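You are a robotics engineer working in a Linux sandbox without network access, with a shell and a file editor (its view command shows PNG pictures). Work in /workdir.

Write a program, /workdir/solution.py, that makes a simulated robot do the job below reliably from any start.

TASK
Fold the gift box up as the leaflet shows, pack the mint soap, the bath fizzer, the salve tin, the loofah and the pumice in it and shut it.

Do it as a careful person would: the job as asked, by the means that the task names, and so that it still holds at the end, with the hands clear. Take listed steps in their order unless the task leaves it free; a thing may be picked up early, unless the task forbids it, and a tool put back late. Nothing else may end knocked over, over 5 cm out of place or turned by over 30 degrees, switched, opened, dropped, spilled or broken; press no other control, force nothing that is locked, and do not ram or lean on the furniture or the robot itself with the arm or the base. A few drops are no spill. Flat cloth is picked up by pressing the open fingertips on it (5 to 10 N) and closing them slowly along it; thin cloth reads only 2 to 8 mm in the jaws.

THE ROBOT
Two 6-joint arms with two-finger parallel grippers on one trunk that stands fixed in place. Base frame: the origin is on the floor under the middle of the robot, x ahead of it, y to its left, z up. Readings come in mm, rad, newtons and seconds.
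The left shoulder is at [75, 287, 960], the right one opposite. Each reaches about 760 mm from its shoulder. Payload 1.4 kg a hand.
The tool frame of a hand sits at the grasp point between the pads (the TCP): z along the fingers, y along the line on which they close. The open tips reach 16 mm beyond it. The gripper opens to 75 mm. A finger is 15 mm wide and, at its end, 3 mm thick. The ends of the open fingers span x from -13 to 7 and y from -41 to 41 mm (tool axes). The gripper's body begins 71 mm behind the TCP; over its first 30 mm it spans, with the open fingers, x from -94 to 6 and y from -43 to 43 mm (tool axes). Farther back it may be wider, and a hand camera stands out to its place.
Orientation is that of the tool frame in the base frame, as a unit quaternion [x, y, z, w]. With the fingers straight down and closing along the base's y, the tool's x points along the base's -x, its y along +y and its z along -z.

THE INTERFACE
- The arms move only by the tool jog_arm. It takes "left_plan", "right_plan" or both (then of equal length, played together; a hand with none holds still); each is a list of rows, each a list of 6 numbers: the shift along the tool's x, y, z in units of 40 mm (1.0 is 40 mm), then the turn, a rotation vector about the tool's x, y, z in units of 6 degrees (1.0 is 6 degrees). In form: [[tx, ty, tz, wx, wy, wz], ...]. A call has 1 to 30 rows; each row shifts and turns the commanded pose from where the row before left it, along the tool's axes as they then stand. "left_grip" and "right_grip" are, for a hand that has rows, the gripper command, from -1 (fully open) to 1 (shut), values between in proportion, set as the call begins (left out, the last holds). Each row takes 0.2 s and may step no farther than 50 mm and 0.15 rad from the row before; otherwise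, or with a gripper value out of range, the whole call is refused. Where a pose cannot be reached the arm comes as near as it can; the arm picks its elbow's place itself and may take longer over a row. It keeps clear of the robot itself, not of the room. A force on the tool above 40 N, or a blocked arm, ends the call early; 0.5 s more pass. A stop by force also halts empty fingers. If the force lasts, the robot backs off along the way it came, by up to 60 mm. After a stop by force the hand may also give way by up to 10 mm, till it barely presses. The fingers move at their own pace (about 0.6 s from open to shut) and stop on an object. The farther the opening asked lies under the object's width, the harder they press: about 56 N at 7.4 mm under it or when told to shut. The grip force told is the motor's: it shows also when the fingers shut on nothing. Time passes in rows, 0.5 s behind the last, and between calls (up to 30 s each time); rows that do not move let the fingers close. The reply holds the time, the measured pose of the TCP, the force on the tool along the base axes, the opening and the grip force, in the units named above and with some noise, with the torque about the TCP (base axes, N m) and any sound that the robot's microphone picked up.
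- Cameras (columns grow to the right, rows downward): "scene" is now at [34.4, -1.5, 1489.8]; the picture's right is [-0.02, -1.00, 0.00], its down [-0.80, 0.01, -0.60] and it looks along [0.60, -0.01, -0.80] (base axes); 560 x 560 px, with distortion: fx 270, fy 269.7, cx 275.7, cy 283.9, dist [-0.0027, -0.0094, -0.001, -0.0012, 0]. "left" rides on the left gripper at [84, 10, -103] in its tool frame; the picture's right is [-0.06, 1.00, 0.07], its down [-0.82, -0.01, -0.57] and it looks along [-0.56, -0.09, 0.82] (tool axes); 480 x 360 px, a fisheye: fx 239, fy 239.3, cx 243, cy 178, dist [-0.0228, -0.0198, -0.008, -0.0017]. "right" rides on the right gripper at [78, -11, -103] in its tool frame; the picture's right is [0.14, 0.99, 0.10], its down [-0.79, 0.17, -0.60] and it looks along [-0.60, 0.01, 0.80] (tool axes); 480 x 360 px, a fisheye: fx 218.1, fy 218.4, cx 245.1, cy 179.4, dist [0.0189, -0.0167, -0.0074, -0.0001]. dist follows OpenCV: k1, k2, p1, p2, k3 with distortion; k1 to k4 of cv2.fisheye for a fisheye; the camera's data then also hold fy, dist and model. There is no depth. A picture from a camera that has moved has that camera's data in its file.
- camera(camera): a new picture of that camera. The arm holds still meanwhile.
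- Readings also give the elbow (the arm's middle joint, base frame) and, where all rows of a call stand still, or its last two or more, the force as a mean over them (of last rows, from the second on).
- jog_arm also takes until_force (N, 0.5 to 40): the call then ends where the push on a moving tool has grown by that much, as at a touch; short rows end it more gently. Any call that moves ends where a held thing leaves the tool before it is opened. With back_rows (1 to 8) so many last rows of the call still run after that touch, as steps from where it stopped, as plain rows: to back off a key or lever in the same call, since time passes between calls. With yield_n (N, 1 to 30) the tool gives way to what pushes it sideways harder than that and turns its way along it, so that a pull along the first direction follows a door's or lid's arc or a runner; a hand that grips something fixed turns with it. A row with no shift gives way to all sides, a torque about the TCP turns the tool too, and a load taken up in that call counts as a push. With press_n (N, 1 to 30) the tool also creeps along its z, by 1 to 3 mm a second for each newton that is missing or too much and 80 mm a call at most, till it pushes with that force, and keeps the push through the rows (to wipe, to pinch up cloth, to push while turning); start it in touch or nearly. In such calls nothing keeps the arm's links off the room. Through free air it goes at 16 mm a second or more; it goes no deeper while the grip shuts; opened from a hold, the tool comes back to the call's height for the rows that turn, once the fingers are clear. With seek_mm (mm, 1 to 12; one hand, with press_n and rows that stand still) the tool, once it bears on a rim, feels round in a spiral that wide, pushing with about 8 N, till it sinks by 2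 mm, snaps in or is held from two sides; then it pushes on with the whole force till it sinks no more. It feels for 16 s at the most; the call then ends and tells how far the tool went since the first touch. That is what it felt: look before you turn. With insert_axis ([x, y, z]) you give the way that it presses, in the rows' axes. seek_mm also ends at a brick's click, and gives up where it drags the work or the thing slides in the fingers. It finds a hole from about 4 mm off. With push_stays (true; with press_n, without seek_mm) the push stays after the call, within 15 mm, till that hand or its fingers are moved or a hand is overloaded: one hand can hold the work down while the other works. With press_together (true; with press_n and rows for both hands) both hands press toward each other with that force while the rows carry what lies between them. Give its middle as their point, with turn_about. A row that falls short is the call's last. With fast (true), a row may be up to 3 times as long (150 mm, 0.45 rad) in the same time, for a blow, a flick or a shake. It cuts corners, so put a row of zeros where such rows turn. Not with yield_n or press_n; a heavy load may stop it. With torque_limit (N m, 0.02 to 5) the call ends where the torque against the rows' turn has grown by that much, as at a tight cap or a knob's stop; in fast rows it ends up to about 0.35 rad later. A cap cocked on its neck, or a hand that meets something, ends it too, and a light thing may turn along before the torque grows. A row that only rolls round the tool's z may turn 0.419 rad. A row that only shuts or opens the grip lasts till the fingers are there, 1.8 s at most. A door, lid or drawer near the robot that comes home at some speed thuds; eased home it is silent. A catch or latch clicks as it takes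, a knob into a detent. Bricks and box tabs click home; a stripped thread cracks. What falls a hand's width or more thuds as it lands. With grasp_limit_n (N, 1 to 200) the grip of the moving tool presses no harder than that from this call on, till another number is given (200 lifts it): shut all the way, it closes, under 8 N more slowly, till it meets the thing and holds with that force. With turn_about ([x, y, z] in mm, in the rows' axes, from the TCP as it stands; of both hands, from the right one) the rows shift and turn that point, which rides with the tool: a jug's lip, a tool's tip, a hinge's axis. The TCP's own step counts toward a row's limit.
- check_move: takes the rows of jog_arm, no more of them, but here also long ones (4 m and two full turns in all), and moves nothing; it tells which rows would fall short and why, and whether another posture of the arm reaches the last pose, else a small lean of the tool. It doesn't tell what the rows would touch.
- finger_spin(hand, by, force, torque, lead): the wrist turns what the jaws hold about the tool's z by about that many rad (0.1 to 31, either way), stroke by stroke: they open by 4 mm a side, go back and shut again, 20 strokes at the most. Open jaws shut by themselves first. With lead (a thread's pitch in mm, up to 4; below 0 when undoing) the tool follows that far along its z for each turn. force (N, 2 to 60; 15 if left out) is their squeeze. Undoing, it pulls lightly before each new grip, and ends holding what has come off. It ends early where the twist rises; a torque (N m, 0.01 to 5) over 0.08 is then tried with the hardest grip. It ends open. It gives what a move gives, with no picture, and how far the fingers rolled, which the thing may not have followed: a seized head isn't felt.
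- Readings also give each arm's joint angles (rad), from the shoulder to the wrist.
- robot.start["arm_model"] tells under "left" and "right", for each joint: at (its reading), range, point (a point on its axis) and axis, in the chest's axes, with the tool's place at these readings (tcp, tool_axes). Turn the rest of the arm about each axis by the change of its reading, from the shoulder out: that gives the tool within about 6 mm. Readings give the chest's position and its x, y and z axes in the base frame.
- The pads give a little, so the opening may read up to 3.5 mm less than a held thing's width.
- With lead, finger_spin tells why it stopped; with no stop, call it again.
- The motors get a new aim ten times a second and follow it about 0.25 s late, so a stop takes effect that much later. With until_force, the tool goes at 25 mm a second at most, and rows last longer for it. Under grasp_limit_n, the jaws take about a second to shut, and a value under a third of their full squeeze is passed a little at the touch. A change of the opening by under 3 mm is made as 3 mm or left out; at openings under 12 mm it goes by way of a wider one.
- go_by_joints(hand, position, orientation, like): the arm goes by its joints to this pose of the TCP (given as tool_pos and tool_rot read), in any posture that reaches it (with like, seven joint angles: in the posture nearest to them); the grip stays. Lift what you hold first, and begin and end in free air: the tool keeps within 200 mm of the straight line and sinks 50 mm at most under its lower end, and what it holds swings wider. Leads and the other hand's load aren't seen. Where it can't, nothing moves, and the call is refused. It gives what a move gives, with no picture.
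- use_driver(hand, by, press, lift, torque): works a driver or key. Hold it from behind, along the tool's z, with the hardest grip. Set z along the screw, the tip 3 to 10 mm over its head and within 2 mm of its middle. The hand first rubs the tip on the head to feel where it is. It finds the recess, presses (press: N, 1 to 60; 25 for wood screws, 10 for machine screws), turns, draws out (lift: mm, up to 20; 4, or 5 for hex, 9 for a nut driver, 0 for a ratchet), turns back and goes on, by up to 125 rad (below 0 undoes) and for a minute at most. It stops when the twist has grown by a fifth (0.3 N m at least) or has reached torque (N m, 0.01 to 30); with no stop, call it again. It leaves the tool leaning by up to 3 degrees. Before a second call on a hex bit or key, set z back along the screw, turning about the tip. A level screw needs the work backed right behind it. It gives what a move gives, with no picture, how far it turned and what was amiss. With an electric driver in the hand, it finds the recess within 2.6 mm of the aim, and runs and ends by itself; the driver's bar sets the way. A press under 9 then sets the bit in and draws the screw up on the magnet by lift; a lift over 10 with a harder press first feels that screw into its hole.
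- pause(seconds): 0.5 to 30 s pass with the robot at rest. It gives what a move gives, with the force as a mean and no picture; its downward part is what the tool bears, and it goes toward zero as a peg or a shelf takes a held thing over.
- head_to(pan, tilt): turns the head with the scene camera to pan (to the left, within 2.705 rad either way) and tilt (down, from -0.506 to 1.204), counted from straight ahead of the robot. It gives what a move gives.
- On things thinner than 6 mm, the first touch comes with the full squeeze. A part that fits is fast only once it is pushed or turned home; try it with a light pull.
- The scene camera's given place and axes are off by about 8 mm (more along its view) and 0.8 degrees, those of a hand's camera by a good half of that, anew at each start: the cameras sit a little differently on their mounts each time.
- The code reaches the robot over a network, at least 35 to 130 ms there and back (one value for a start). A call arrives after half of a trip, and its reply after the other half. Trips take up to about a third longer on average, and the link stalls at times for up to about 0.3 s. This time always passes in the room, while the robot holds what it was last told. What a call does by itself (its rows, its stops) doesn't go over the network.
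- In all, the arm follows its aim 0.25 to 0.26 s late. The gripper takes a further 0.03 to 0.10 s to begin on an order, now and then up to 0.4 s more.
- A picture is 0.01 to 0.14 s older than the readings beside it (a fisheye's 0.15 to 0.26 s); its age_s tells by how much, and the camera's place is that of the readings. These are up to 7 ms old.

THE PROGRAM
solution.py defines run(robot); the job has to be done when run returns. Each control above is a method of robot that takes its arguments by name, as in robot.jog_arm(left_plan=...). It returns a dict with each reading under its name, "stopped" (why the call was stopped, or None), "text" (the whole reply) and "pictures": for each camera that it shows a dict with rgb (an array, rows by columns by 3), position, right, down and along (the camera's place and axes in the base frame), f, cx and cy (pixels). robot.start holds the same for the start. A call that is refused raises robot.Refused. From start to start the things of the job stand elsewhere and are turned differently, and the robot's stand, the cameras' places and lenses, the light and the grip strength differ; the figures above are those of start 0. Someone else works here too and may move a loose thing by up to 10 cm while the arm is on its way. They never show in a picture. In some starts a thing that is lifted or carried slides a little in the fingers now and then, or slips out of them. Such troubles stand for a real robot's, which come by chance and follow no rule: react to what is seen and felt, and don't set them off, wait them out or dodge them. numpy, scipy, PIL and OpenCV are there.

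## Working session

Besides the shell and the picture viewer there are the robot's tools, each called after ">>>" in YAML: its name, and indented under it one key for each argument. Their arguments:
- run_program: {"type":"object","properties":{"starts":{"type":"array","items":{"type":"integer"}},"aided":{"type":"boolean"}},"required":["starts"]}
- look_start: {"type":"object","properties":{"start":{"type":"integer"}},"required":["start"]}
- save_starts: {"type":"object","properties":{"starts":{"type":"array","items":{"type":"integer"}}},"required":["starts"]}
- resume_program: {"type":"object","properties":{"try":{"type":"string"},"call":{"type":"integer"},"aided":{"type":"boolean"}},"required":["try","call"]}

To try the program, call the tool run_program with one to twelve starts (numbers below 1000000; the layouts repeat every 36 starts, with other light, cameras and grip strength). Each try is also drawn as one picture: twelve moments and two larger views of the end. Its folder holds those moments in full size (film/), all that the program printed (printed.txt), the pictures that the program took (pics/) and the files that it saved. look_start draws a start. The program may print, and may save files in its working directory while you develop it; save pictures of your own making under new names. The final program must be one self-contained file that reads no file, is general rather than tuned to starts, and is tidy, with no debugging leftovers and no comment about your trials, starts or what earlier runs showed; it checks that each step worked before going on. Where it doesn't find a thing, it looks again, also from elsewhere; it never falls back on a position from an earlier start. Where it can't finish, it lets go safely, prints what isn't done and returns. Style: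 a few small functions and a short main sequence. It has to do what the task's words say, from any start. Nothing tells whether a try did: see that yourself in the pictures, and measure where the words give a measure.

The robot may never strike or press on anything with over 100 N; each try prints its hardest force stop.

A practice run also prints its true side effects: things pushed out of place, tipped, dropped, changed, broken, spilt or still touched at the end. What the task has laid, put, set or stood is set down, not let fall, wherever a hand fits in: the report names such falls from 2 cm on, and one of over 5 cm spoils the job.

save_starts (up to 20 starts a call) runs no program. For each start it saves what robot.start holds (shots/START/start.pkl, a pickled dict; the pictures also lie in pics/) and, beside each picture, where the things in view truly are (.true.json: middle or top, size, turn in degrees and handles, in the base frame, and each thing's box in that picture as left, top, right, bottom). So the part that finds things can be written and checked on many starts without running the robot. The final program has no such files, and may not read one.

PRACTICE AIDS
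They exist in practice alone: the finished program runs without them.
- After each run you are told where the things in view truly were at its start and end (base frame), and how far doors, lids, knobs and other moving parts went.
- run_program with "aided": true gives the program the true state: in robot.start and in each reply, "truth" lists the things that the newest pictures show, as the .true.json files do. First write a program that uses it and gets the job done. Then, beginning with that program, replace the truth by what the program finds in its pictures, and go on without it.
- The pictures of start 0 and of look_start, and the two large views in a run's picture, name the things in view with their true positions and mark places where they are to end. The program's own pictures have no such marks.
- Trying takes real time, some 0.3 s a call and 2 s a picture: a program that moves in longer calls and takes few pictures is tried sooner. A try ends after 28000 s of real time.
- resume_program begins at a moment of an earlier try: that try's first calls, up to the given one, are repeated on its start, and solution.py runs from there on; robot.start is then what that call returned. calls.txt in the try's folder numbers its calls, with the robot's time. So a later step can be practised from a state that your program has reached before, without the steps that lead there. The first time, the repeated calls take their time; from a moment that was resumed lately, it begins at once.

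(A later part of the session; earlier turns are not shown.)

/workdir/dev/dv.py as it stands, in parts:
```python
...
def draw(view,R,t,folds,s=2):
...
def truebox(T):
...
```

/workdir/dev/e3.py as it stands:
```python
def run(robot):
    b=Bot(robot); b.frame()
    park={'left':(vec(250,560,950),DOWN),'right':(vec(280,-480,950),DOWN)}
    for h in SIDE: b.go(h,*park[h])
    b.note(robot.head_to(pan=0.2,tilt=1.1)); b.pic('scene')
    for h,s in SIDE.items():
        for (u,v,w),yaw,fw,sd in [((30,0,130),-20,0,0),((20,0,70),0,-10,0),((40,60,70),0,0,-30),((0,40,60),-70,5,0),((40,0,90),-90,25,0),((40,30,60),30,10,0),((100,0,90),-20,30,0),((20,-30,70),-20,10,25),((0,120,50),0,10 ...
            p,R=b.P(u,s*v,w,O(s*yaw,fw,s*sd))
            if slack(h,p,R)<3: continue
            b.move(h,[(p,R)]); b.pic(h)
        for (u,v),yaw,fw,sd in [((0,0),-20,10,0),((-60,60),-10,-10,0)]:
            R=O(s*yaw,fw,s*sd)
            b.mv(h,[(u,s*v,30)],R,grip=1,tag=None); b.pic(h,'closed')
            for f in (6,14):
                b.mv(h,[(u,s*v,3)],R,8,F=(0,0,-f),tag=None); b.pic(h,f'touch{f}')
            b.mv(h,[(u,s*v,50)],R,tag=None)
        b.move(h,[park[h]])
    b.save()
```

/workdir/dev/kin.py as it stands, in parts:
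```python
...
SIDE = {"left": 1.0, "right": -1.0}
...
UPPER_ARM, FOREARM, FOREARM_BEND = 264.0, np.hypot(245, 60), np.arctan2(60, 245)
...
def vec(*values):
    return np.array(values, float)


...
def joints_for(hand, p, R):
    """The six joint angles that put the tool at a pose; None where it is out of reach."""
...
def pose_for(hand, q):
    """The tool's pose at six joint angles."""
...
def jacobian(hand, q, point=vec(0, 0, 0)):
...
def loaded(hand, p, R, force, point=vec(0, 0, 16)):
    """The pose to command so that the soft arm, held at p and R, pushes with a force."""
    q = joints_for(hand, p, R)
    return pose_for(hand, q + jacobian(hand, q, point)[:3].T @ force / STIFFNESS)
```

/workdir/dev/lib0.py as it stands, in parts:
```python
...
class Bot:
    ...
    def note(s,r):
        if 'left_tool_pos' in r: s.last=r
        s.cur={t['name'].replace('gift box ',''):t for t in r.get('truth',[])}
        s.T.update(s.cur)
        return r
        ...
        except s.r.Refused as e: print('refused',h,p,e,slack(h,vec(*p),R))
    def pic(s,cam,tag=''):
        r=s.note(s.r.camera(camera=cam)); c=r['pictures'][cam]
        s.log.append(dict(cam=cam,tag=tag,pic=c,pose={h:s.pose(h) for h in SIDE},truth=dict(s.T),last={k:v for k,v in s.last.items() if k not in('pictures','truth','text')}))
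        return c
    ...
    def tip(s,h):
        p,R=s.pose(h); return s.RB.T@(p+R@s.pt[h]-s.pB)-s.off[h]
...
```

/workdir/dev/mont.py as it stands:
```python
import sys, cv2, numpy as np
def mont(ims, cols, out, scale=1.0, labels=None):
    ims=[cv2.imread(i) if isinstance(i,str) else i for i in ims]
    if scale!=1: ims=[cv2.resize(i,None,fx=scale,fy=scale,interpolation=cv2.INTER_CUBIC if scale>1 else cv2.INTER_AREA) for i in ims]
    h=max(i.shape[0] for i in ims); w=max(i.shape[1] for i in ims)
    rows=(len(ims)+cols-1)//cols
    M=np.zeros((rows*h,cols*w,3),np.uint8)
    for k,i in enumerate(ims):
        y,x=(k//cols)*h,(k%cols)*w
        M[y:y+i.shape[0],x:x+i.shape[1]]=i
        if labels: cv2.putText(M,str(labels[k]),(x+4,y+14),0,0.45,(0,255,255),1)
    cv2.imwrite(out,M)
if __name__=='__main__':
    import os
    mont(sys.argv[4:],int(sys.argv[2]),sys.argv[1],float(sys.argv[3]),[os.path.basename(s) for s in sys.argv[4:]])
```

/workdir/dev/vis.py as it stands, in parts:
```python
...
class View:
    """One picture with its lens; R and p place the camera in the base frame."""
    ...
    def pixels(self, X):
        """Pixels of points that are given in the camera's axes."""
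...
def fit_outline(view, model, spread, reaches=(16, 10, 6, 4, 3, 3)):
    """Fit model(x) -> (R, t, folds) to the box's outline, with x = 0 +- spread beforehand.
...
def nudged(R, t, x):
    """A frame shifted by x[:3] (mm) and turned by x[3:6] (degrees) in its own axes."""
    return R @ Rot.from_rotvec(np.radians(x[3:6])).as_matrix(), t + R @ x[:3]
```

```bash
cd /workdir; cat > dev/cal0.py <<'E'
exec(open('/workdir/dev/dv.py').read())
from scipy.optimize import least_squares
def camfit(v,RB,pB):
    best=None
    for a in [(0,0),(4,0),(-4,0),(0,4),(0,-4)]:
        def model(x):
            Rc,pc=nudged(v.R,v.p,x+vec(0,0,0,*a,0)); return Rc.T@RB,Rc.T@(pB-pc),{}
        x,I,sh=fit_outline(v,model,[12,12,12,5,5,5],(22,14,9,6,4,3,3))
        if best is None or sh>best[2]+.02: best=(x+vec(0,0,0,*a,0),I,sh)
    return best
def grav(h,q):
    # rough gravity torque on the joints, N m
    fore=q[1]+q[2]-FOREARM_BEND
    J=jacobian(h,q,vec(-44,0,-120))[2]/1000*9.8*1.0
    t=J.copy(); t[2]+=9.8*(.4*.252+.9*.126)*np.sin(fore); t[1]+=9.8*((.4*.252+.9*.126)*np.sin(fore)+(1.3*.264+1.2*.132)*np.sin(q[1]))
    t[1:3]-=2*J[1:3]; t[3:]*=-1
    return t
for run in sys.argv[1:]:
  log=pickle.load(open(f'runs/{run}/log.pkl','rb'))
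  for h in SIDE:
    D=[]
    for l in log:
        if l['cam']!=h: continue
        v=View(l['pic']); RB,pB=truebox(log[0]['truth']); x,I,sh=camfit(v,RB,pB)
        p,R=l['pose'][h]; q=joints_for(h,p,R)
        tau=jacobian(h,q).T@np.r_[l['last'][h+'_ft_force'],1000*vec(*l['last'][h+'_wrist_torque'])]/1000
        if sh>.35: D.append(dict(tag=l['tag'],q=q,cam=nudged(v.R,v.p,x),I=I,sh=sh,mount=(R.T@v.R,R.T@(v.p-p)),x=x,g=grav(h,q),tau=tau))
    mR=Rot.from_matrix([d['mount'][0] for d in D]).mean().as_matrix(); mp=np.mean([d['mount'][1] for d in D],0)
    print(run,h,len(D),'mount sd',np.std([d['mount'][1] for d in D],0))
    F=[d for d in D if 'touch' not in d['tag']]
    def pred(th,d):
        p,R=pose_for(h,d['q']+np.radians(th[:6]+th[12:18]*d['g']+th[18:24]*np.tanh(d['g']/.1))); Rm,pm=nudged(mR,mp,th[6:12]); return R@Rm,p+R@pm+th[24:27],p+th[24:27],R
    def err(th,d):
        Rc,pc=pred(th,d)[:2]; return np.r_[Rc.T@(d['cam'][1]-pc),np.degrees(Rot.from_matrix(Rc.T@d['cam'][0]).as_rotvec())]
    for name,pr in [('offs',[3]*6+[3]*3+[.5]*3+[1e-4]*12+[.5]*3),('+sag',[3]*6+[3]*3+[.5]*3+[.2]*3+[1]*3+[1e-4]*6+[.5]*3),('+lash',[3]*6+[3]*3+[.5]*3+[.2]*3+[1]*3+[.5]*6+[.5]*3),('+mount',[3]*6+[9]*3+[3]*3+[.2]*3+[1]*3+[.5]*6+[10]*3)]:
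        Ls=[np.linalg.cholesky(np.linalg.inv(np.linalg.inv(d['I']+1e-3*np.eye(6))+np.diag([.3]*3+[.08]*3)**2)).T for d in F]
        r=least_squares(lambda th:np.concatenate([L@err(th,d) for L,d in zip(Ls,F)]+[th/pr]),np.zeros(27),x_scale=pr)
        E=np.array([err(r.x,d) for d in F]); print(' ',name,round(2*r.cost),np.sqrt((E**2).mean(0)),'\n      ',r.x)
    for d in D:
        Rm,pm=nudged(mR,mp,r.x[6:12]); Rt=d['cam'][0]@Rm.T; tip=d['cam'][1]-Rt@pm+16*Rt[:,2]; _,_,p,R=pred(r.x,d)
        if 'touch' in d['tag']: print('    ',d['tag'],'tip height by camera',round(tip[2]-pB[2],1),'minus model',tip-p-16*R[:,2])
E
python3 dev/cal0.py 008_start33 008_start1
```

```text
008_start33 left 15 mount sd [0.21 0.3  0.2 ]
  offs 819 [2.79 2.46 1.69 0.5  0.53 0.37] 
       [ -1.45   0.43   0.4    1.94  -1.41   7.7   -2.11   1.81 -15.05  -0.44   0.01  -0.11  -0.    -0.     0.     0.    -0.    -0.     0.     0.     0.     0.    -0.     0.     4.08   2.92   0.01]
  +sag 694 [2.91 2.46 1.51 0.42 0.55 0.38] 
       [ -1.47   1.21  -0.26   2.35  -1.46   7.66  -2.03   0.06 -13.96  -0.47   0.04  -0.1    0.    -0.06  -0.02   1.32  -0.27   0.    -0.     0.    -0.     0.     0.     0.     2.99   3.5    0.21]
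  +lash 608 [3.01 2.55 1.42 0.42 0.56 0.37] 
       [ -1.56   1.52  -0.65   2.6   -1.5    7.56  -1.98  -0.74 -13.23  -0.59   0.05  -0.08  -0.    -0.09   0.01   0.55  -4.35  -0.     0.     0.04  -0.02   0.3    1.08   0.     2.42   3.25   0.19]
  +mount 338 [2.72 2.   1.63 0.34 0.47 0.34] 
       [ -0.34   1.43  -0.28   1.45  -1.78   5.58  -9.74   0.27 -13.25  -0.66   2.31  -2.26   0.    -0.12   0.28   0.47  -1.97   0.    -0.     0.04  -0.01   0.21   0.61  -0.     9.92  11.53   2.63]
     touch6 tip height by camera 3.9 minus model [ 1.06  0.4  -0.2 ]
     touch14 tip height by camera 4.0 minus model [2.67 0.97 1.76]
     touch6 tip height by camera 5.6 minus model [1.01 1.03 1.69]
     touch14 tip height by camera 5.5 minus model [0.14 1.96 2.75]
008_start33 right 12 mount sd [0.34 0.34 0.3 ]
  offs 1684 [10.15  3.82  9.33  1.19  1.1   0.97] 
       [-0.57  0.84  0.13  1.64  0.97  1.26  0.27  3.11 -3.45  0.47  0.36  0.4  -0.   -0.   -0.    0.   -0.    0.   -0.    0.    0.    0.   -0.   -0.    4.8   1.11  0.72]
  +sag 1549 [10.13  3.62  8.85  1.01  1.08  0.89] 
       [-0.61  1.93  0.85  1.89  1.16  1.22  1.07  4.34 -5.84  0.37  0.39  0.35 -0.   -0.01 -0.4   0.38 -3.65  0.   -0.    0.    0.    0.    0.    0.    4.05  0.87  0.92]
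  +lash 1481 [10.17  3.82  8.8   0.97  1.09  0.87] 
       [-0.69  1.74  1.19  1.92  1.04  1.13  1.03  3.68 -5.1   0.25  0.32  0.28  0.   -0.02 -0.45 -0.61 -7.72  0.    0.    0.05  0.03  0.46  0.88  0.    3.93  1.36  0.98]
  +mount 1143 [8.04 3.7  3.87 0.91 0.85 0.74] 
       [-0.23  2.51  6.52 -4.21  0.92  1.21  4.07  2.86 -6.2  -0.16 -0.14  0.23  0.   -0.07 -0.24 -0.39 -5.44  0.    0.    0.07  0.18  0.6   0.65 -0.   14.38  2.44 29.84]
     touch6 tip height by camera -0.1 minus model [1.34 1.82 4.21]
     touch14 tip height by camera -0.2 minus model [0.95 2.66 5.96]
     touch6 tip height by camera 1.0 minus model [2.88 2.69 4.72]
     touch14 tip height by camera 1.0 minus model [1.29 3.84 6.18]
008_start1 left 18 mount sd [0.42 0.38 0.33]
  offs 239 [1.54 1.2  1.45 0.21 0.24 0.21] 
       [ 0.92 -0.64  1.24 -1.86  2.03  0.19  0.06  2.82 -8.72  0.08 -0.05 -0.09 -0.   -0.    0.    0.    0.   -0.   -0.   -0.    0.    0.    0.   -0.    0.08 -0.34 -1.23]
  +sag 201 [1.47 1.15 1.4  0.14 0.24 0.18] 
       [ 0.99 -1.    1.01 -1.81  1.95  0.22  0.39  1.81 -7.36  0.04 -0.02 -0.08 -0.    0.02  0.07  0.62  0.84 -0.   -0.   -0.    0.    0.    0.    0.    0.1   0.11 -0.76]
  +lash 185 [1.48 1.14 1.36 0.15 0.24 0.17] 
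       [ 0.95 -0.98  1.   -1.73  1.93  0.18  0.37  1.54 -7.18  0.   -0.02 -0.07 -0.    0.02  0.05  0.51 -1.73  0.   -0.   -0.03  0.03  0.05  0.46 -0.   -0.08 -0.01 -0.75]
  +mount 164 [1.47 1.15 1.35 0.15 0.25 0.19] 
       [ 1.   -2.05  1.33 -1.27  1.92  0.13 -0.15  2.55 -8.15 -0.01  0.07 -0.16  0.    0.08  0.    0.5  -1.78  0.    0.   -0.06  0.04  0.05  0.42 -0.    1.28 -0.31 -5.16]
     touch6 tip height by camera 1.7 minus model [ 0.27  0.73 -0.16]
     touch14 tip height by camera 1.6 minus model [0.93 0.23 0.49]
     touch6 tip height by camera 1.7 minus model [-1.02 -0.72  0.76]
     touch14 tip height by camera 1.6 minus model [-1.02 -1.06  1.01]
008_start1 right 10 mount sd [0.28 0.48 0.21]
  offs 246 [2.63 2.05 3.47 0.4  0.17 0.52] 
       [ 0.56 -0.14  1.31 -2.78  1.81 -3.98 -0.05  2.01  7.11  0.07  0.06 -0.11 -0.    0.    0.    0.   -0.   -0.    0.   -0.    0.    0.   -0.   -0.   -0.64  1.42 -0.11]
  +sag 195 [2.55 2.05 3.68 0.3  0.23 0.55] 
       [ 0.64  0.34 -0.41 -2.77  2.   -3.98 -0.75  1.35  8.16  0.01  0.15  0.02  0.   -0.05  0.37  0.5  -0.85 -0.   -0.    0.   -0.    0.    0.    0.   -0.91  0.97 -0.03]
  +lash 195 [2.55 2.05 3.67 0.3  0.23 0.55] 
       [ 0.64  0.3  -0.41 -2.76  1.99 -3.98 -0.76  1.32  8.2   0.01  0.15  0.02 -0.   -0.05  0.37  0.46 -0.99  0.    0.    0.01 -0.01  0.02  0.06 -0.   -0.91  0.96 -0.03]
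  +mount 143 [2.78 1.2  3.36 0.16 0.29 0.44] 
       [-0.03  0.02 -0.43 -2.23  2.1  -2.91 -4.79  1.15  7.36 -0.    1.35 -1.18  0.   -0.02  0.24  0.26 -0.72  0.   -0.    0.   -0.01  0.12 -0.16 -0.   -6.34  5.5  -2.53]
     touch6 tip height by camera 2.7 minus model [ 0.63 -1.63  1.07]
     touch14 tip height by camera 3.0 minus model [-2.53 -1.75  3.02]
     touch6 tip height by camera 2.3 minus model [-1.   -1.57  1.64]
     touch14 tip height by camera 2.1 minus model [-0.99 -1.91  2.96]
```

```bash
cd /workdir; python3 - <<'E'
s=open('dev/lib0.py').read()
s=s.replace("    def pic(s,cam,tag=''):\n","    def pic(s,cam,tag=''):\n        s.note(s.r.pause(seconds=0.6))\n")
open('dev/lib0.py','w').write(s)
E
cat dev/kin.py dev/lib0.py dev/e3.py > solution.py
```

```text
(no output)
```

>>> run_program:
  starts: [33]
  aided: true

```text
start 33: the program ran to its end; ended at 115 s after 92 calls; force stops 0; side effects: none; picture: runs/009_start33/film.png
truly, at the start (base frame, mm): gift box middle [440.0, 58.0, 743.0], turned -93.0 degrees; mint soap middle [335.0, -335.0, 763.0], turned -50.0 degrees; gift box inside top [441.0, 58.0, 745.0], turned -93.0 degrees; bath fizzer middle [326.0, -271.0, 763.0], turned -103.0 degrees; salve tin middle [458.0, -229.0, 761.0], turned -6.0 degrees; loofah middle [405.0, -303.0, 763.0]; pumice middle [389.0, -185.0, 762.0], turned -90.0 degrees; gift box inner wall middle [283.0, 67.0, 743.0], turned to -0.0 degrees (shut 90.0, open 0.0); gift box wall top middle [311.0, 65.0, 743.0], turned to -0.0 degrees (shut 90.0, open 0.0); treats board middle [382.0, -289.0, 747.0], turned -25.0 degrees; gift box right front ear middle [331.0, -57.0, 743.0], turned to -0.0 degrees (shut 90.0, open 0.0); gift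 box front wall middle [338.0, 64.0, 743.0], turned to -0.0 degrees (shut 90.0, open 0.0); gift box right side middle [433.0, -63.0, 743.0], turned to 0.0 degrees (shut 90.0, open 0.0); gift box left front ear middle [344.0, 185.0, 743.0], turned to -0.0 degrees (shut 90.0, open 0.0); gift box left side middle [446.0, 179.0, 743.0], turned to 0.0 degrees (shut 90.0, open 0.0); gift box right back ear middle [534.0, -68.0, 743.0], turned to 0.0 degrees (shut 90.0, open 0.0)
truly, at the end (base frame, mm): gift box middle [440.0, 58.0, 743.0], turned -93.0 degrees; mint soap middle [335.0, -335.0, 763.0], turned -50.0 degrees; gift box inside top [441.0, 58.0, 745.0], turned -93.0 degrees; bath fizzer middle [326.0, -271.0, 763.0], turned -103.0 degrees; salve tin middle [458.0, -229.0, 761.0], turned -6.0 degrees; loofah middle [405.0, -303.0, 763.0]; pumice middle [389.0, -185.0, 762.0], turned -90.0 degrees; treats board middle [382.0, -289.0, 747.0], turned -25.0 degrees; gift box left front ear middle [344.0, 184.0, 743.0], turned to 0.0 degrees (shut 90.0, open 0.0)
truly, parts that move: gift box inner wall turns from 90 (shut) to 0 (open) degrees: -0 at the start, -0 to -0 on the way, -0 at the end; gift box wall top turns from 90 (shut) to 0 (open) degrees: -0 at the start, -0 to -0 on the way, -0 at the end; gift box right front ear turns from 90 (shut) to 0 (open) degrees: -0 at the start, -0 to -0 on the way, 0 at the end; gift box front wall turns from 90 (shut) to 0 (open) degrees: -0 at the start, -0 to -0 on the way, 0 at the end; gift box right side turns from 90 (shut) to 0 (open) degrees: 0 at the start, 0 to 0 on the way, 0 at the end; gift box left front ear turns from 90 (shut) to 0 (open) degrees: -0 at the start, -0 to -0 on the way, 0 at the end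; gift box left side turns from 90 (shut) to 0 (open) degrees: 0 at the start, 0 to 0 on the way, 0 at the end; gift box right back ear turns from 90 (shut) to 0 (open) degrees: 0 at the start, 0 to 0 on the way, 0 at the end
```

```bash
cd /workdir; python3 dev/cal0.py 009_start33
```

```text
009_start33 left 15 mount sd [0.15 0.14 0.15]
  offs 594 [2.26 2.33 1.34 0.43 0.4  0.25] 
       [ -1.48   0.41   0.37   2.04  -1.58   7.65  -1.91   1.58 -14.01  -0.5    0.15  -0.01  -0.     0.     0.     0.    -0.     0.     0.     0.     0.     0.    -0.    -0.     3.77   3.25   0.07]
  +sag 460 [2.24 2.38 1.04 0.36 0.43 0.21] 
       [ -1.47   0.36   0.21   2.19  -1.5    7.66  -1.81   1.07 -14.06  -0.49   0.16  -0.01  -0.     0.02  -0.07   1.1   -1.26   0.     0.     0.     0.     0.     0.     0.     2.89   3.43  -0.03]
  +lash 388 [2.29 2.46 0.89 0.36 0.42 0.2 ] 
       [ -1.54   0.68  -0.15   2.41  -1.54   7.58  -1.8    0.38 -13.43  -0.6    0.17   0.    -0.    -0.01  -0.04   0.37  -4.96  -0.     0.     0.02  -0.     0.28   0.98  -0.     2.37   3.19  -0.05]
  +mount 126 [2.07 1.67 1.32 0.26 0.3  0.13] 
       [ -0.36  -1.49   0.9    2.32  -1.8    5.53  -9.33   2.06 -14.21  -0.67   2.41  -2.24   0.     0.06   0.07   0.35  -2.85   0.    -0.    -0.04   0.03   0.16   0.53  -0.    11.12  10.28  -6.89]
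     touch6 tip height by camera 2.0 minus model [1.08 0.76 0.93]
     touch14 tip height by camera 2.0 minus model [1.88 0.45 2.04]
     touch6 tip height by camera 3.7 minus model [0.36 0.4  1.7 ]
     touch14 tip height by camera 3.4 minus model [-0.58  0.67  3.11]
009_start33 right 12 mount sd [0.15 0.15 0.19]
  offs 1301 [6.52 3.25 9.4  1.11 0.83 0.83] 
       [-0.39  0.76 -0.06  1.93  1.41  1.42  0.29  4.72 -2.74  0.69  0.55  0.58 -0.   -0.   -0.    0.   -0.   -0.   -0.    0.   -0.    0.   -0.    0.    3.8   0.49  0.53]
  +sag 1098 [6.24 3.41 7.82 0.96 0.87 0.73] 
       [-0.37 -1.01  2.95  1.84  1.7   1.42  0.42  5.1  -3.65  0.59  0.65  0.65 -0.    0.19 -0.74  1.31 -3.41  0.   -0.   -0.    0.    0.    0.    0.    3.37  0.39  0.72]
  +lash 1073 [6.25 3.5  7.79 0.94 0.86 0.71] 
       [-0.43 -1.07  3.07  1.87  1.63  1.36  0.39  4.7  -3.18  0.51  0.62  0.62 -0.    0.19 -0.77  0.85 -6.19  0.    0.   -0.03  0.09  0.22  0.6   0.    3.28  0.68  0.74]
  +mount 861 [4.52 3.02 4.62 0.87 0.64 0.65] 
       [ 0.2  -1.32  6.72 -1.95  1.54  1.34  3.23  4.02 -4.04  0.18  0.05  0.85  0.    0.19 -0.62  1.12 -4.1  -0.    0.   -0.04  0.19  0.28  0.35  0.   12.48 -0.7  17.49]
     touch6 tip height by camera 1.1 minus model [0.11 1.97 3.11]
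     touch14 tip height by camera 1.0 minus model [0.8  1.9  5.36]
     touch6 tip height by camera 2.8 minus model [1.18 3.37 4.75]
     touch14 tip height by camera 2.4 minus model [0.9  3.52 5.85]
```

```bash
cd /workdir; cat > dev/cal1.py <<'E'
import sys; A=sys.argv[1:]; sys.argv=sys.argv[:1]
exec(open('/workdir/dev/cal0.py').read())
ims=[]
for run in A:
  log=pickle.load(open(f'runs/{run}/log.pkl','rb'))
  for h in SIDE:
    D=[]
    for l in log:
        if l['cam']!=h: continue
        v=View(l['pic']); RB,pB=truebox(log[0]['truth']); x,I,sh=camfit(v,RB,pB)
        p,R=l['pose'][h]; q=joints_for(h,p,R)
        px,n,o,c,pa,pt=v.debug; k=(c>.5)&(abs(o)<2)
        Rc,pc=nudged(v.R,v.p,x)
        if 'touch' not in l['tag']: ims.append(draw(v,Rc.T@RB,Rc.T@(pB-pc),{},1))
        if sh>.35: D.append(dict(tag=l['tag'],q=q,v=v,px=(px+n*o[:,None])[k],n=n[k],pt=pt[k],mount=(R.T@v.R,R.T@(v.p-p)),g=grav(h,q),x=x))
    mR=Rot.from_matrix([d['mount'][0] for d in D]).mean().as_matrix(); mp=np.mean([d['mount'][1] for d in D],0)
    F=[d for d in D if 'touch' not in d['tag']]
    def res(d,Rc,pc,k):
        v=d['v']; c=vec(v.lens['cx'],v.lens['cy']); e=v.pixels((d['pt']@RB.T+pB-pc)@Rc)-c; r2=(e**2).sum(1,keepdims=True)/230**2
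        return ((c+k[1:3]+e*(1+k[0]/100+k[3]/100*r2)-d['px'])*d['n']).sum(1)+k[4]
    r=least_squares(lambda t:np.concatenate([res(d,*nudged(d['v'].R,d['v'].p,d['x']+t[5+6*i:11+6*i]),t[:5]) for i,d in enumerate(F)]+[t*.02]),np.zeros(5+6*len(F)),loss='soft_l1',f_scale=.3)
    print(run,h,'intr',r.x[:5],np.median(abs(r.fun)))
    def pred(th,d):
        p,R=pose_for(h,d['q']+np.radians(th[:6]+th[12:18]*d['g']+th[18:24]*np.tanh(d['g']/.1)+th[32:38]*(d['q']-F[0]['q']))); Rm,pm=nudged(mR,mp,th[6:12]); return R@Rm,p+R@pm+th[24:27]
    z=1e-4
    for name,pr in [('offs',[3]*6+[3]*3+[.5]*3+[z]*12+[.5]*3+[z]*5+[z]*6),('intr',[3]*6+[3]*3+[.5]*3+[z]*12+[.5]*3+[2]*5+[z]*6),('+lash',[3]*6+[3]*3+[.5]*3+[.2]*3+[1]*3+[.5]*6+[.5]*3+[2]*5+[z]*6),('+gain',[3]*6+[3]*3+[.5]*3+[.2]*3+[1]*3+[.5]*6+[.5]*3+[2]*5+[1]*6)]:
        r=least_squares(lambda th:np.concatenate([res(d,*pred(th,d),th[27:32]) for d in F]+[th/pr]),np.zeros(38),x_scale=pr,loss='soft_l1',f_scale=1)
        print(' ',name,np.array([np.median(abs(res(d,*pred(r.x,d),r.x[27:32]))) for d in F]).round(1),'\n      ',r.x[np.array(pr)>z].round(1))
mont(ims[:8]+ims[11:19],4,'tmp/m.png')
E
python3 dev/cal1.py 009_start33
```

```text
009_start33 left intr [ 2.69  2.35 -3.67 -0.21 -0.39] 0.17956481319790946
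  offs [13.1 15.5  0.4  0.6  0.5  0.5  0.3  0.6  3.2  0.4  0.7] 
       [ -0.5  -1.3   3.5   0.6  -2.2   8.6  -2.1   0.8 -14.3  -0.6   0.2   0.3  16.9  10.5  -0.4]
  intr [13.  15.4  0.4  0.5  0.6  0.4  0.2  0.6  2.9  0.6  0.8] 
       [ -0.5  -1.3   3.5   0.6  -2.1   8.7  -0.6   1.4 -11.7  -0.5   1.    0.4  16.8   9.7  -0.2  -1.    4.2   0.1   0.5  -0.2]
  +lash [14.1 15.3  0.4  0.4  0.3  0.2  0.2  0.5  4.1  0.5  0.7] 
       [ -0.3  -1.9   2.    1.5  -1.7   8.8   0.7  -0.5 -14.2  -0.6   1.    0.2   0.    0.1  -0.1   0.8  -1.7  -0.   -0.   -0.    0.    0.1   0.5  -0.   13.6  10.2  -0.4   0.7   4.8   0.4   0.4  -0.8]
  +gain [12.8 14.4  0.5  0.5  0.4  0.2  0.4  0.3  2.1  0.8  0.4] 
       [ -0.4   7.6   2.3   0.5  -2.5   8.6  -0.3   1.5 -17.9  -0.9   1.2   0.4   0.   -0.8   0.3  -0.3  -0.7   0.    0.    0.1   0.1  -0.1   0.6  -0.   15.4   8.5   0.1   0.9   5.8  -0.5   0.4  -0.8  -0.7
   0.5  -2.8  -1.7   0.7   0.3]
009_start33 right intr [ 0.7   3.31 -1.32 -0.31 -0.46] 0.17471956660331844
  offs [0.7 0.5 0.9 0.4 0.9 0.2 0.6 1.1] 
       [-0.2  0.7 -0.4  2.8  1.1  1.8  3.1  1.4 -3.7  0.1 -0.1 -0.2  9.   0.3 -0.8]
  intr [0.6 0.3 0.7 0.3 0.8 0.2 0.5 1.2] 
       [-0.2  1.  -0.8  2.9  1.2  1.5  4.9  2.4 -7.4 -0.4  0.3  0.1  8.5  0.7 -0.6  1.3  3.1  2.6 -0.1 -0.4]
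  +lash [0.3 0.5 0.6 0.3 0.3 0.3 0.3 0.4] 
       [-0.5  0.3  0.5  1.9  1.2  1.4  3.7  1.7 -5.6 -0.6  0.1 -0.  -0.  -0.   0.   0.2 -8.8 -0.   0.   0.   0.   0.4  1.6  0.   6.8  2.   0.4  1.8  1.2  3.7  0.  -0.7]
  +gain [0.7 0.5 0.8 0.3 0.3 0.3 0.3 0.4] 
       [-0.5 -5.9  3.4  3.1 -0.7  1.2  4.4  3.8 -7.1 -0.3  0.2  0.  -0.   0.7 -1.1 -0.8  0.2  0.   0.  -0.1  0.1  0.4  1.6  0.   3.6  0.6  0.3  1.7  1.4  2.6  0.1 -1.  -0.3 -3.3 -0.4 -1.2  4.4 -0. ]
```

View /workdir/tmp/m.png

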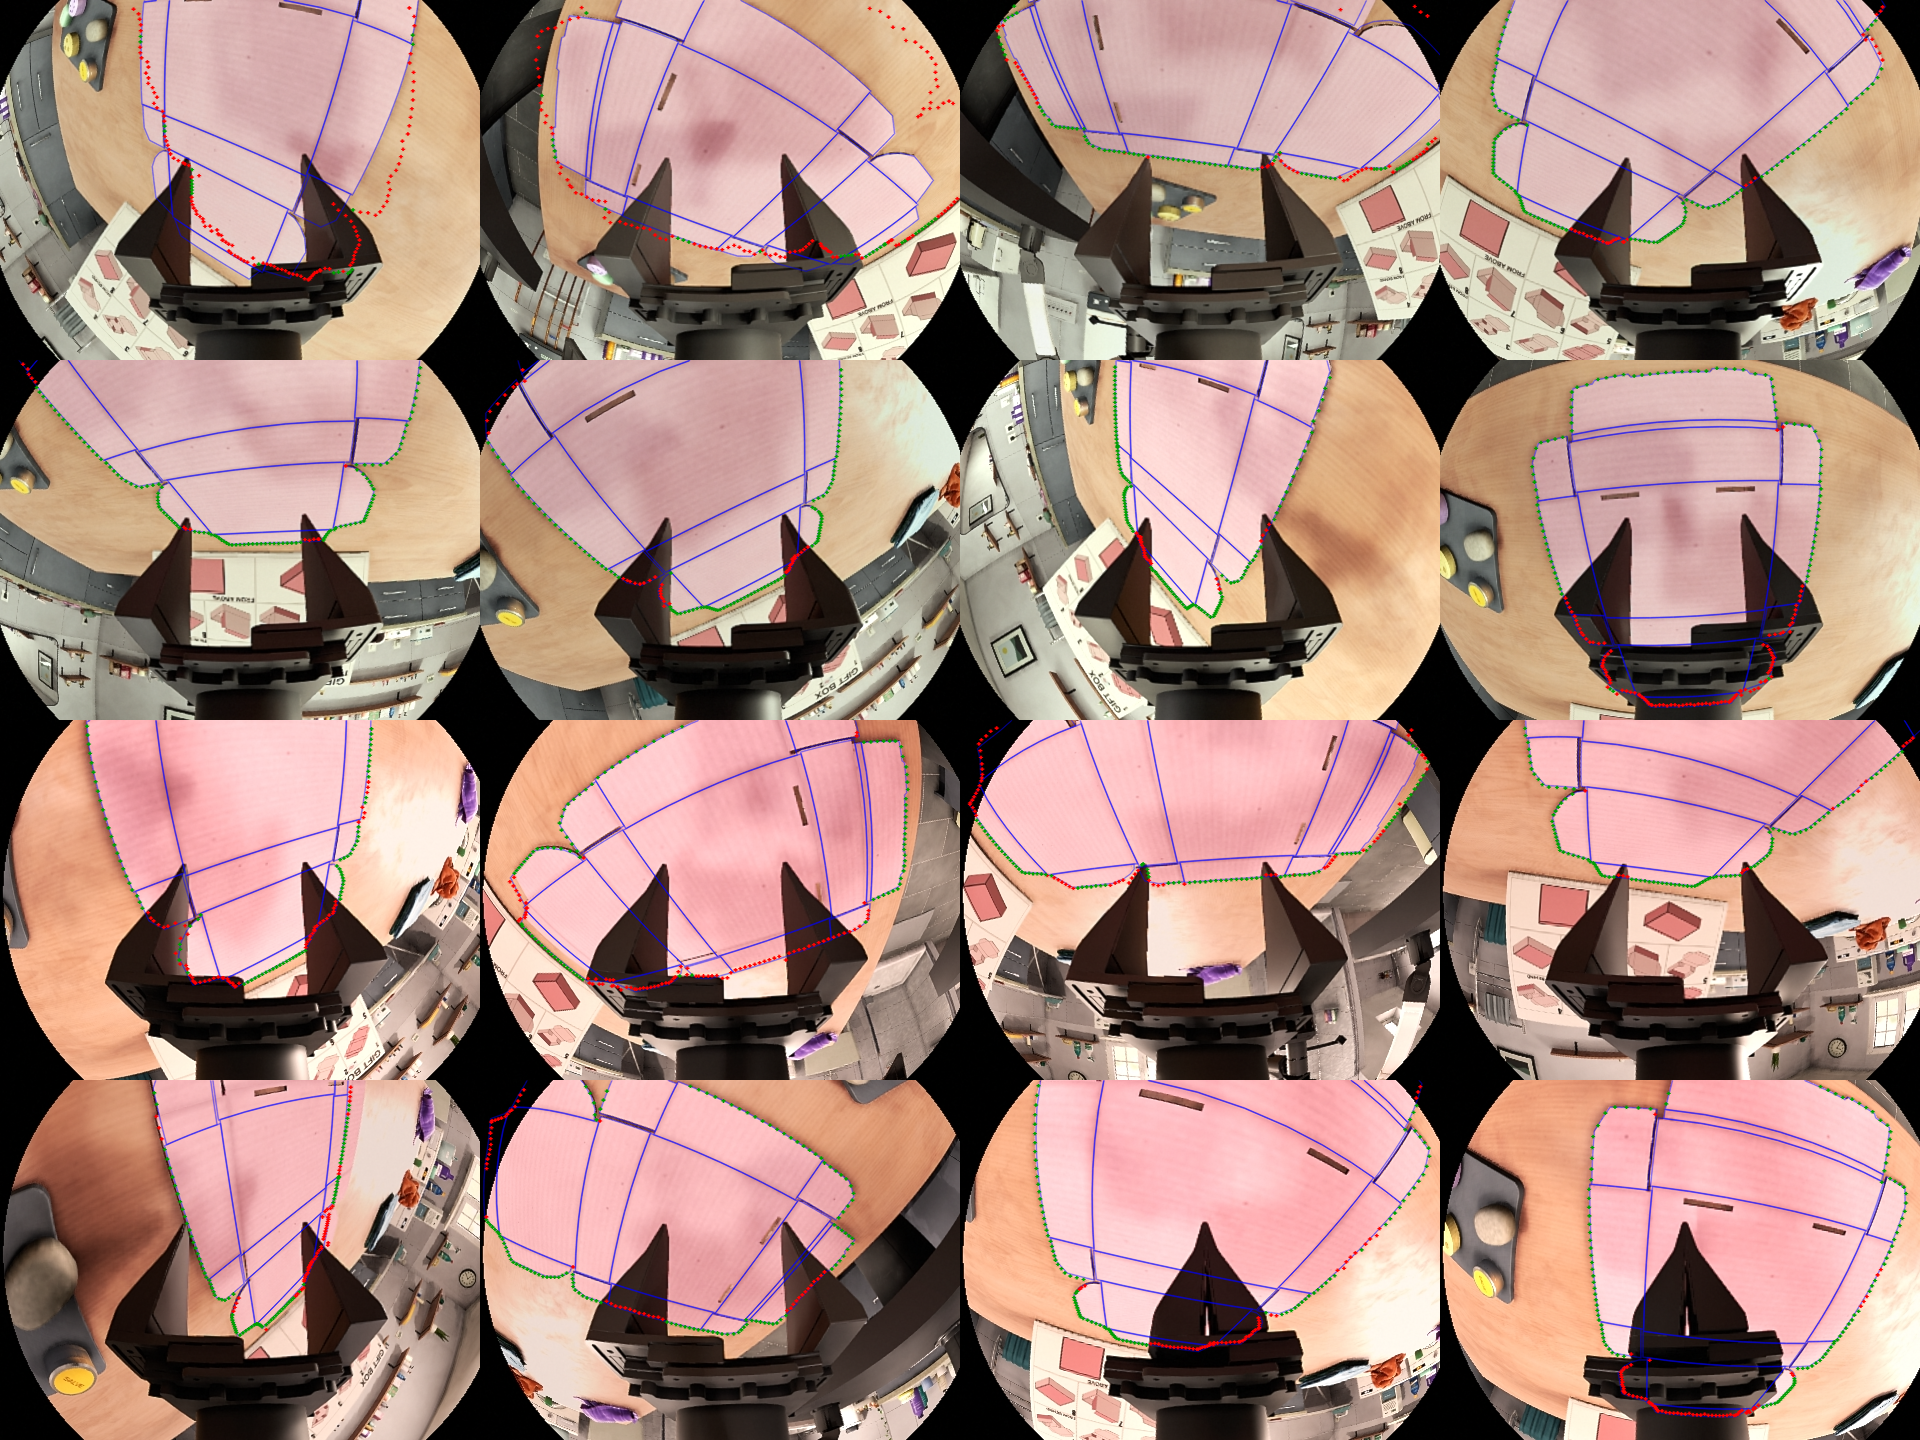

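```bash
cd /workdir; python3 - <<'E'
s=open('dev/cal0.py').read()
s=s.replace("best=(x+vec(0,0,0,*a,0),I,sh)\n    return best","best=(x+vec(0,0,0,*a,0),I,sh); dbg=v.debug\n    v.debug=dbg\n    return best")
open('dev/cal0.py','w').write(s)
s=open('dev/cal1.py').read()
i=s.index("    def pred(th,d)")
s=s[:i]+'''    G=dict(offs=[3]*6,mount=[5,5,10,.5,.5,.5],base=[10,10,.5],tilt=[1,1],sag=[.2]*3+[1]*3,lash=[.5]*6,intr=[1,2,2,.5],bias=[.5],tcp=[5,5,5],links=[3,3])
    def unpack(x,names):
        P={k:np.zeros(len(v)) for k,v in G.items()}; i=0
        for n in names: P[n]=x[i:i+len(G[n])]; i+=len(G[n])
        P['each']=x[i:].reshape(-1,6); return P
    def pred(P,d,e=0):
        p,R=pose_for(h,d['q']+np.radians(P['offs']+P['sag']*d['g']+P['lash']*np.tanh(d['g']/.05)+e)); Rm,pm=nudged(mR,mp,P['mount'])
        T=Rot.from_rotvec(np.radians([*P['tilt'],0])).as_matrix(); o=vec(60,300*SIDE[h],920)
        return T@R@Rm,T@(p+R@pm-o)+o+P['base']
    for names,each in [('offs mount bias',0),('offs mount bias base',0),('offs mount bias base tilt',0),('offs mount bias base sag lash',0),('offs mount bias base sag lash intr',0),('offs mount bias base',1),('offs mount bias',1)]:
        names=names.split(); pr=np.concatenate([G[n] for n in names]+[[.2,.2,.2,.5,.5,.5]]*len(F)*each)
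        def f(x):
            P=unpack(x,names); return [res(d,*pred(P,d,P['each'][i] if each else 0),np.r_[P['intr'],P['bias']]) for i,d in enumerate(F)]
        r=least_squares(lambda x:np.concatenate(f(x)+[x/pr]),np.zeros(len(pr)),x_scale=pr,loss='soft_l1',f_scale=1)
        P=unpack(r.x,names)
        print(' ',round(2*r.cost),*[f'{n}{P[n].round(1)}' for n in names])
        if each and 'base' in names:
            for d,e in zip(F,P['each']): print('       ',e.round(1),d['g'].round(1))
'''
open('dev/cal1.py','w').write(s)
E
python3 dev/cal1.py 009_start33 008_start1
```

```text
009_start33 left intr [ 1.42  0.04 -2.01 -0.78 -0.45] 0.13375335483756473
  2074 offs[-1.8  0.1  0.1  2.3 -1.4  7.4] mount[  0.6  -0.9 -12.7  -0.4  -0.2  -0.3] bias[0.1]
  860 offs[-0.5 -0.8  2.9  0.8 -2.1  8.5] mount[ -1.6   1.4 -14.9  -0.7   0.4   0.2] bias[-0.] base[15.8  9.   0.3]
  523 offs[-0.3  1.4  1.9  1.4 -2.3  8.8] mount[ -2.2   4.5 -18.4  -0.7   0.4   0.3] bias[0.] base[13.6  8.6 -4.9] tilt[-0.2 -1.8]
  431 offs[-0.5 -0.9  1.1  1.5 -1.7  8.5] mount[ -1.5   1.1 -13.   -0.5   0.2   0.1] bias[-0.3] base[10.7  9.3 -0.7] sag[-0.   0.1  0.1  0.3 -2.5  0. ] lash[ 0.  -0.   0.   0.2  0.5  0. ]
  413 offs[-0.6 -0.8  1.2  1.5 -1.8  8.7] mount[ -0.5   0.9 -12.2  -0.4   0.7   0.3] bias[-0.2] base[10.8  9.2 -0.5] sag[ 0.   0.   0.1  0.3 -2.4  0. ] lash[ 0.  -0.   0.   0.2  0.5  0. ] intr[-0.3  2.6 -0.5 -0. ]
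  201 offs[-0.4  0.2  1.1  1.5 -1.7  8.7] mount[ -2.2   2.2 -14.4  -0.4   0.3   0.2] bias[-0.4] base[ 9.5 10.3 -0.1]
        [ 0.  -0.1  0.   0.1 -0.1  0.2] [ 0.  10.5  4.5  0.1  0.2 -0. ]
        [-0.2  0.   0.1 -0.2 -0.2 -0.3] [ 0.   9.8  4.4  0.1  0.  -0. ]
        [ 0.1  0.  -0.   0.1 -0.  -0. ] [-0.  10.   4.7  0.2  0.2  0. ]
        [ 0.3 -0.1  0.1  0.2  0.2  0.2] [ 0.  10.4  4.6  0.1 -0.1 -0. ]
        [ 0.  -0.   0.1  0.3 -0.  -0. ] [ 0.  10.3  5.   0.6 -0.  -0. ]
        [-0.   0.1  0.1  0.   0.1 -0. ] [-0.  11.4  4.6  0.  -0.2  0. ]
        [ 0.1 -0.2 -0.1  0.2 -0.3  0.1] [-0.   8.7  3.7  0.2  0.3  0. ]
        [-0.2  0.  -0.1 -0.3  0.1  0.1] [-0.  10.8  4.2 -0.3  0.   0. ]
        [ 0.   0.2  0.1 -0.3 -0.2 -0.1] [ 0.   9.   4.3 -0.  -0.  -0. ]
        [-0.1  0.  -0.1  0.1  0.1 -0.1] [-0.  10.1  4.4  0.2 -0.  -0. ]
        [-0.   0.1 -0.4 -0.1  0.1 -0. ] [ 0.   9.8  4.  -0.2  0.  -0. ]
  244 offs[-2.1  1.1 -0.7  2.4 -1.7  7.1] mount[ -3.2   2.  -15.   -0.3   0.3   0.2] bias[-0.3]
009_start33 right intr [ 0.75  1.58 -0.56 -0.38 -0.47] 0.15820160724021043
  1299 offs[-0.3  2.2 -3.5  4.1  1.8  1.7] mount[ 1.6  2.8 -2.2  0.5  0.3  0.3] bias[-0.]
  1046 offs[ 0.1  1.1 -2.5  4.6  1.2  2. ] mount[ 3.3  2.4 -3.   0.2 -0.1 -0.1] bias[-0.4] base[ 9.9 -2.2 -6.3]
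  931 offs[-0.1  6.2 -2.2  2.7  1.7  1.7] mount[ 3.3  6.8 -5.6  0.2  0.2  0.1] bias[-0.1] base[ 7.7 -2.8 -0.3] tilt[ 2.9 -2.6]
  814 offs[-0.1 -1.   1.7  1.8  1.3  1.7] mount[ 2.7  1.3 -0.4  0.2  0.1  0. ] bias[-0.3] base[9.4 0.3 0.2] sag[ 0.   0.1 -0.1  0.3 -3.2 -0. ] lash[ 0.  -0.   0.   0.3  0.5  0. ]
  785 offs[-0.1 -2.   2.5  1.6  1.4  1.8] mount[ 2.7  1.1 -3.  -0.2  0.1  0. ] bias[-0.5] base[9.4 0.5 0.2] sag[ 0.   0.1 -0.2  0.8 -2.7 -0. ] lash[ 0.  -0.   0.1  0.3  0.4  0. ] intr[ 1.4 -0.1  1.5 -0.4]
  332 offs[ 3.4 -4.1 11.5 -4.2  1.4  5. ] mount[  1.4  12.1 -11.1   0.2  -0.    0.1] bias[-0.3] base[ 39.1 -10.3   0. ]
        [ 0.1 -0.1 -0.1 -1.4  0.8  0.6] [ 0.  10.9  4.7  0.3  0.2 -0. ]
        [-1.   1.2 -0.9  0.8 -1.4 -1.1] [ 0.  11.5  4.6  0.1  0.  -0. ]
        [ 0.  -0.  -0.  -0.3  0.6 -0.5] [ 0.  11.5  4.9  0.3  0.1  0. ]
        [-0.1 -0.1  0.1  0.9  1.7 -0.1] [ 0.  11.9  5.1  0.6 -0.1  0. ]
        [ 0.2 -1.7 -0.2  0.6 -1.   1.2] [-0.   8.3  3.7  0.5  0.2  0. ]
        [-0.2 -0.1  0.2 -0.4 -0.3  0.1] [-0.  10.8  4.5 -0.   0.   0. ]
        [0.  0.1 0.3 0.1 0.3 0. ] [ 0.  11.8  4.7  0.2 -0.  -0. ]
        [ 0.3  0.2  0.  -0.7 -0.4  0.1] [ 0.  11.2  4.3 -0.2  0.   0. ]
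  393 offs[-0.1  1.2  1.1  0.7  1.3  1.5] mount[ 1.4 17.1 -4.1  0.4  0.1  0.1] bias[-0.2]
008_start1 left intr [ 2.12 -0.99 -2.11 -1.11 -0.46] 0.13528378164046445
  789 offs[ 0.9  0.   0.7 -1.8  2.1  0.2] mount[-0.2  2.9 -9.4  0.1 -0.1 -0.1] bias[-0.2]
  741 offs[ 0.8 -0.4  1.1 -1.8  2.   0.1] mount[-0.2  3.  -9.2  0.1 -0.1 -0.1] bias[-0.3] base[ 0.5 -1.6 -1.3]
  730 offs[ 0.7 -0.1  1.  -1.7  2.   0.1] mount[-0.3  3.5 -9.7  0.1 -0.1 -0.1] bias[-0.2] base[ 0.1 -1.7 -2.6] tilt[-0.1 -0.3]
  571 offs[ 0.8 -2.1  1.8 -1.5  2.1  0. ] mount[ 0.2  2.2 -6.7  0.1 -0.1 -0.1] bias[-0.6] base[ 1.2 -2.2 -3.2] sag[-0.   0.1 -0.1  0.8 -2.1  0. ] lash[-0.  -0.   0.   0.   0.5 -0. ]
  565 offs[ 0.7 -2.3  1.8 -1.4  2.1  0.1] mount[ 0.3  2.  -7.9  0.2 -0.1 -0.1] bias[-0.7] base[ 1.4 -2.5 -3.6] sag[-0.   0.1 -0.1  0.8 -2.2  0. ] lash[ 0.  -0.1  0.   0.   0.5 -0. ] intr[ 0.5  0.3 -0.3 -0. ]
  227 offs[ 1.1 -0.7  1.2 -1.8  1.9  0.4] mount[ 0.5  1.3 -6.6  0.   0.1  0. ] bias[-0.3] base[-0.5  0.6 -0.1]
        [-0.1 -0.1 -0.   0.  -0.   0.1] [ 0.   8.6  4.5  0.   0.  -0. ]
        [ 0.1 -0.1  0.   0.1  0.1 -0.2] [ 0.   8.9  4.1 -0.1  0.1 -0. ]
        [ 0.2  0.  -0.   0.1  0.1  0.1] [ 0.   5.8  3.7  0.4  0.2 -0. ]
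        [-0.1 -0.1  0.1 -0.  -0.1 -0.1] [-0.   7.3  4.   0.1  0.  -0. ]
        [0.1 0.  0.  0.1 0.4 0.2] [-0.   6.9  4.4  0.4  0.1  0. ]
        [ 0.5 -0.1 -0.1  0.1  0.1  0.3] [-0.   7.4  4.   0.  -0.1  0. ]
        [ 0.1 -0.   0.   0.3  0.1  0.2] [ 0.   7.4  4.5  0.5 -0.1 -0. ]
        [ 0.   0.1  0.  -0.2 -0.1  0.3] [ 0.  10.3  4.2 -0.2 -0.2 -0. ]
        [-0.   0.   0.  -0.  -0.1 -0.1] [-0.   3.2  2.5  0.6  0.2 -0. ]
        [-0.4  0.1 -0.1 -0.4 -0.  -0.2] [-0.   8.5  3.8 -0.2  0.1  0. ]
        [ 0.   0.   0.   0.1 -0.1 -0.1] [ 0.   6.9  3.9 -0.  -0.  -0. ]
        [ 0.1 -0.   0.  -0.  -0.  -0.1] [ 0.   8.7  4.5 -0.  -0.  -0. ]
        [-0.2  0.  -0.   0.1 -0.3 -0.1] [ 0.   7.9  3.9  0.1 -0.1 -0. ]
        [-0.3  0.1 -0.1 -0.4  0.1 -0.2] [-0.   7.1  3.3 -0.1  0.1  0. ]
  228 offs[ 1.1 -0.8  1.4 -1.9  1.9  0.3] mount[ 0.5  1.4 -6.7  0.   0.1  0. ] bias[-0.3]
008_start1 right intr [ 1.83  1.93 -2.1  -0.96 -0.74] 0.13685742751124458
  549 offs[ 0.3  0.   0.8 -2.4  1.2 -4. ] mount[ 1.6  1.   6.5 -0.1 -0.2 -0.4] bias[1.2]
  448 offs[-0.1 -1.2  3.6 -4.1  1.3 -4.4] mount[ 0.1  2.   5.5 -0.  -0.1 -0.2] bias[0.7] base[-1.1  6.5 -0. ]
  208 offs[ 0.2 -1.4  5.  -5.2  0.8 -4.1] mount[-1.1  4.8  1.9  0.2  0.1 -0. ] bias[-0.4] base[-1.1  9.8 -0.1] tilt[-0.9 -1.1]
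  323 offs[ 0.2 -0.7 -0.7 -3.5  2.1 -4.2] mount[-1.8  1.7  7.7  0.1  0.3  0.2] bias[-0.1] base[-4.4  4.4  0.1] sag[-0.   0.   0.7 -0.5 -2.1 -0. ] lash[-0.  -0.  -0.   0.1  0.4  0. ]
  296 offs[ 0.2 -0.1 -1.  -3.5  2.1 -4.4] mount[-0.5  2.5  4.5 -0.4  0.8  0.3] bias[-0.3] base[-4.   4.4  0.1] sag[-0.  -0.   0.7 -0.3 -2.2  0. ] lash[-0.  -0.  -0.   0.1  0.3 -0. ] intr[ 1.6  3.1  1.6 -0.9]
  94 offs[-0.4  0.3  1.  -2.8  1.9 -5. ] mount[-0.6  3.4  5.4  0.2  0.1 -0. ] bias[-0.5] base[-8.5  7.9 -0. ]
        [-0.   0.1  0.  -0.1  0.1  0.3] [-0.  11.2  4.6  0.1  0.  -0. ]
        [ 0.4 -0.1  0.   0.3  0.2 -0.3] [ 0.  11.8  5.2  0.6  0.  -0. ]
        [ 0.2 -0.2 -0.1  0.  -0.2 -0. ] [ 0.  10.7  4.3  0.1  0.3  0. ]
        [-0.   0.1  0.  -0.1  0.1  0.5] [ 0.  10.4  4.5 -0.   0.  -0. ]
        [-0.3  0.  -0.   0.1 -0.3 -0.3] [ 0.  11.4  4.7  0.2  0.   0. ]
        [-0.1  0.  -0.  -0.4  0.1 -0.2] [ 0.  11.3  4.3 -0.2  0.  -0. ]
  105 offs[ 1.   0.3  0.9 -2.7  2.1 -3.7] mount[-1.3  2.9  7.1 -0.   0.1  0. ] bias[-0.6]
```

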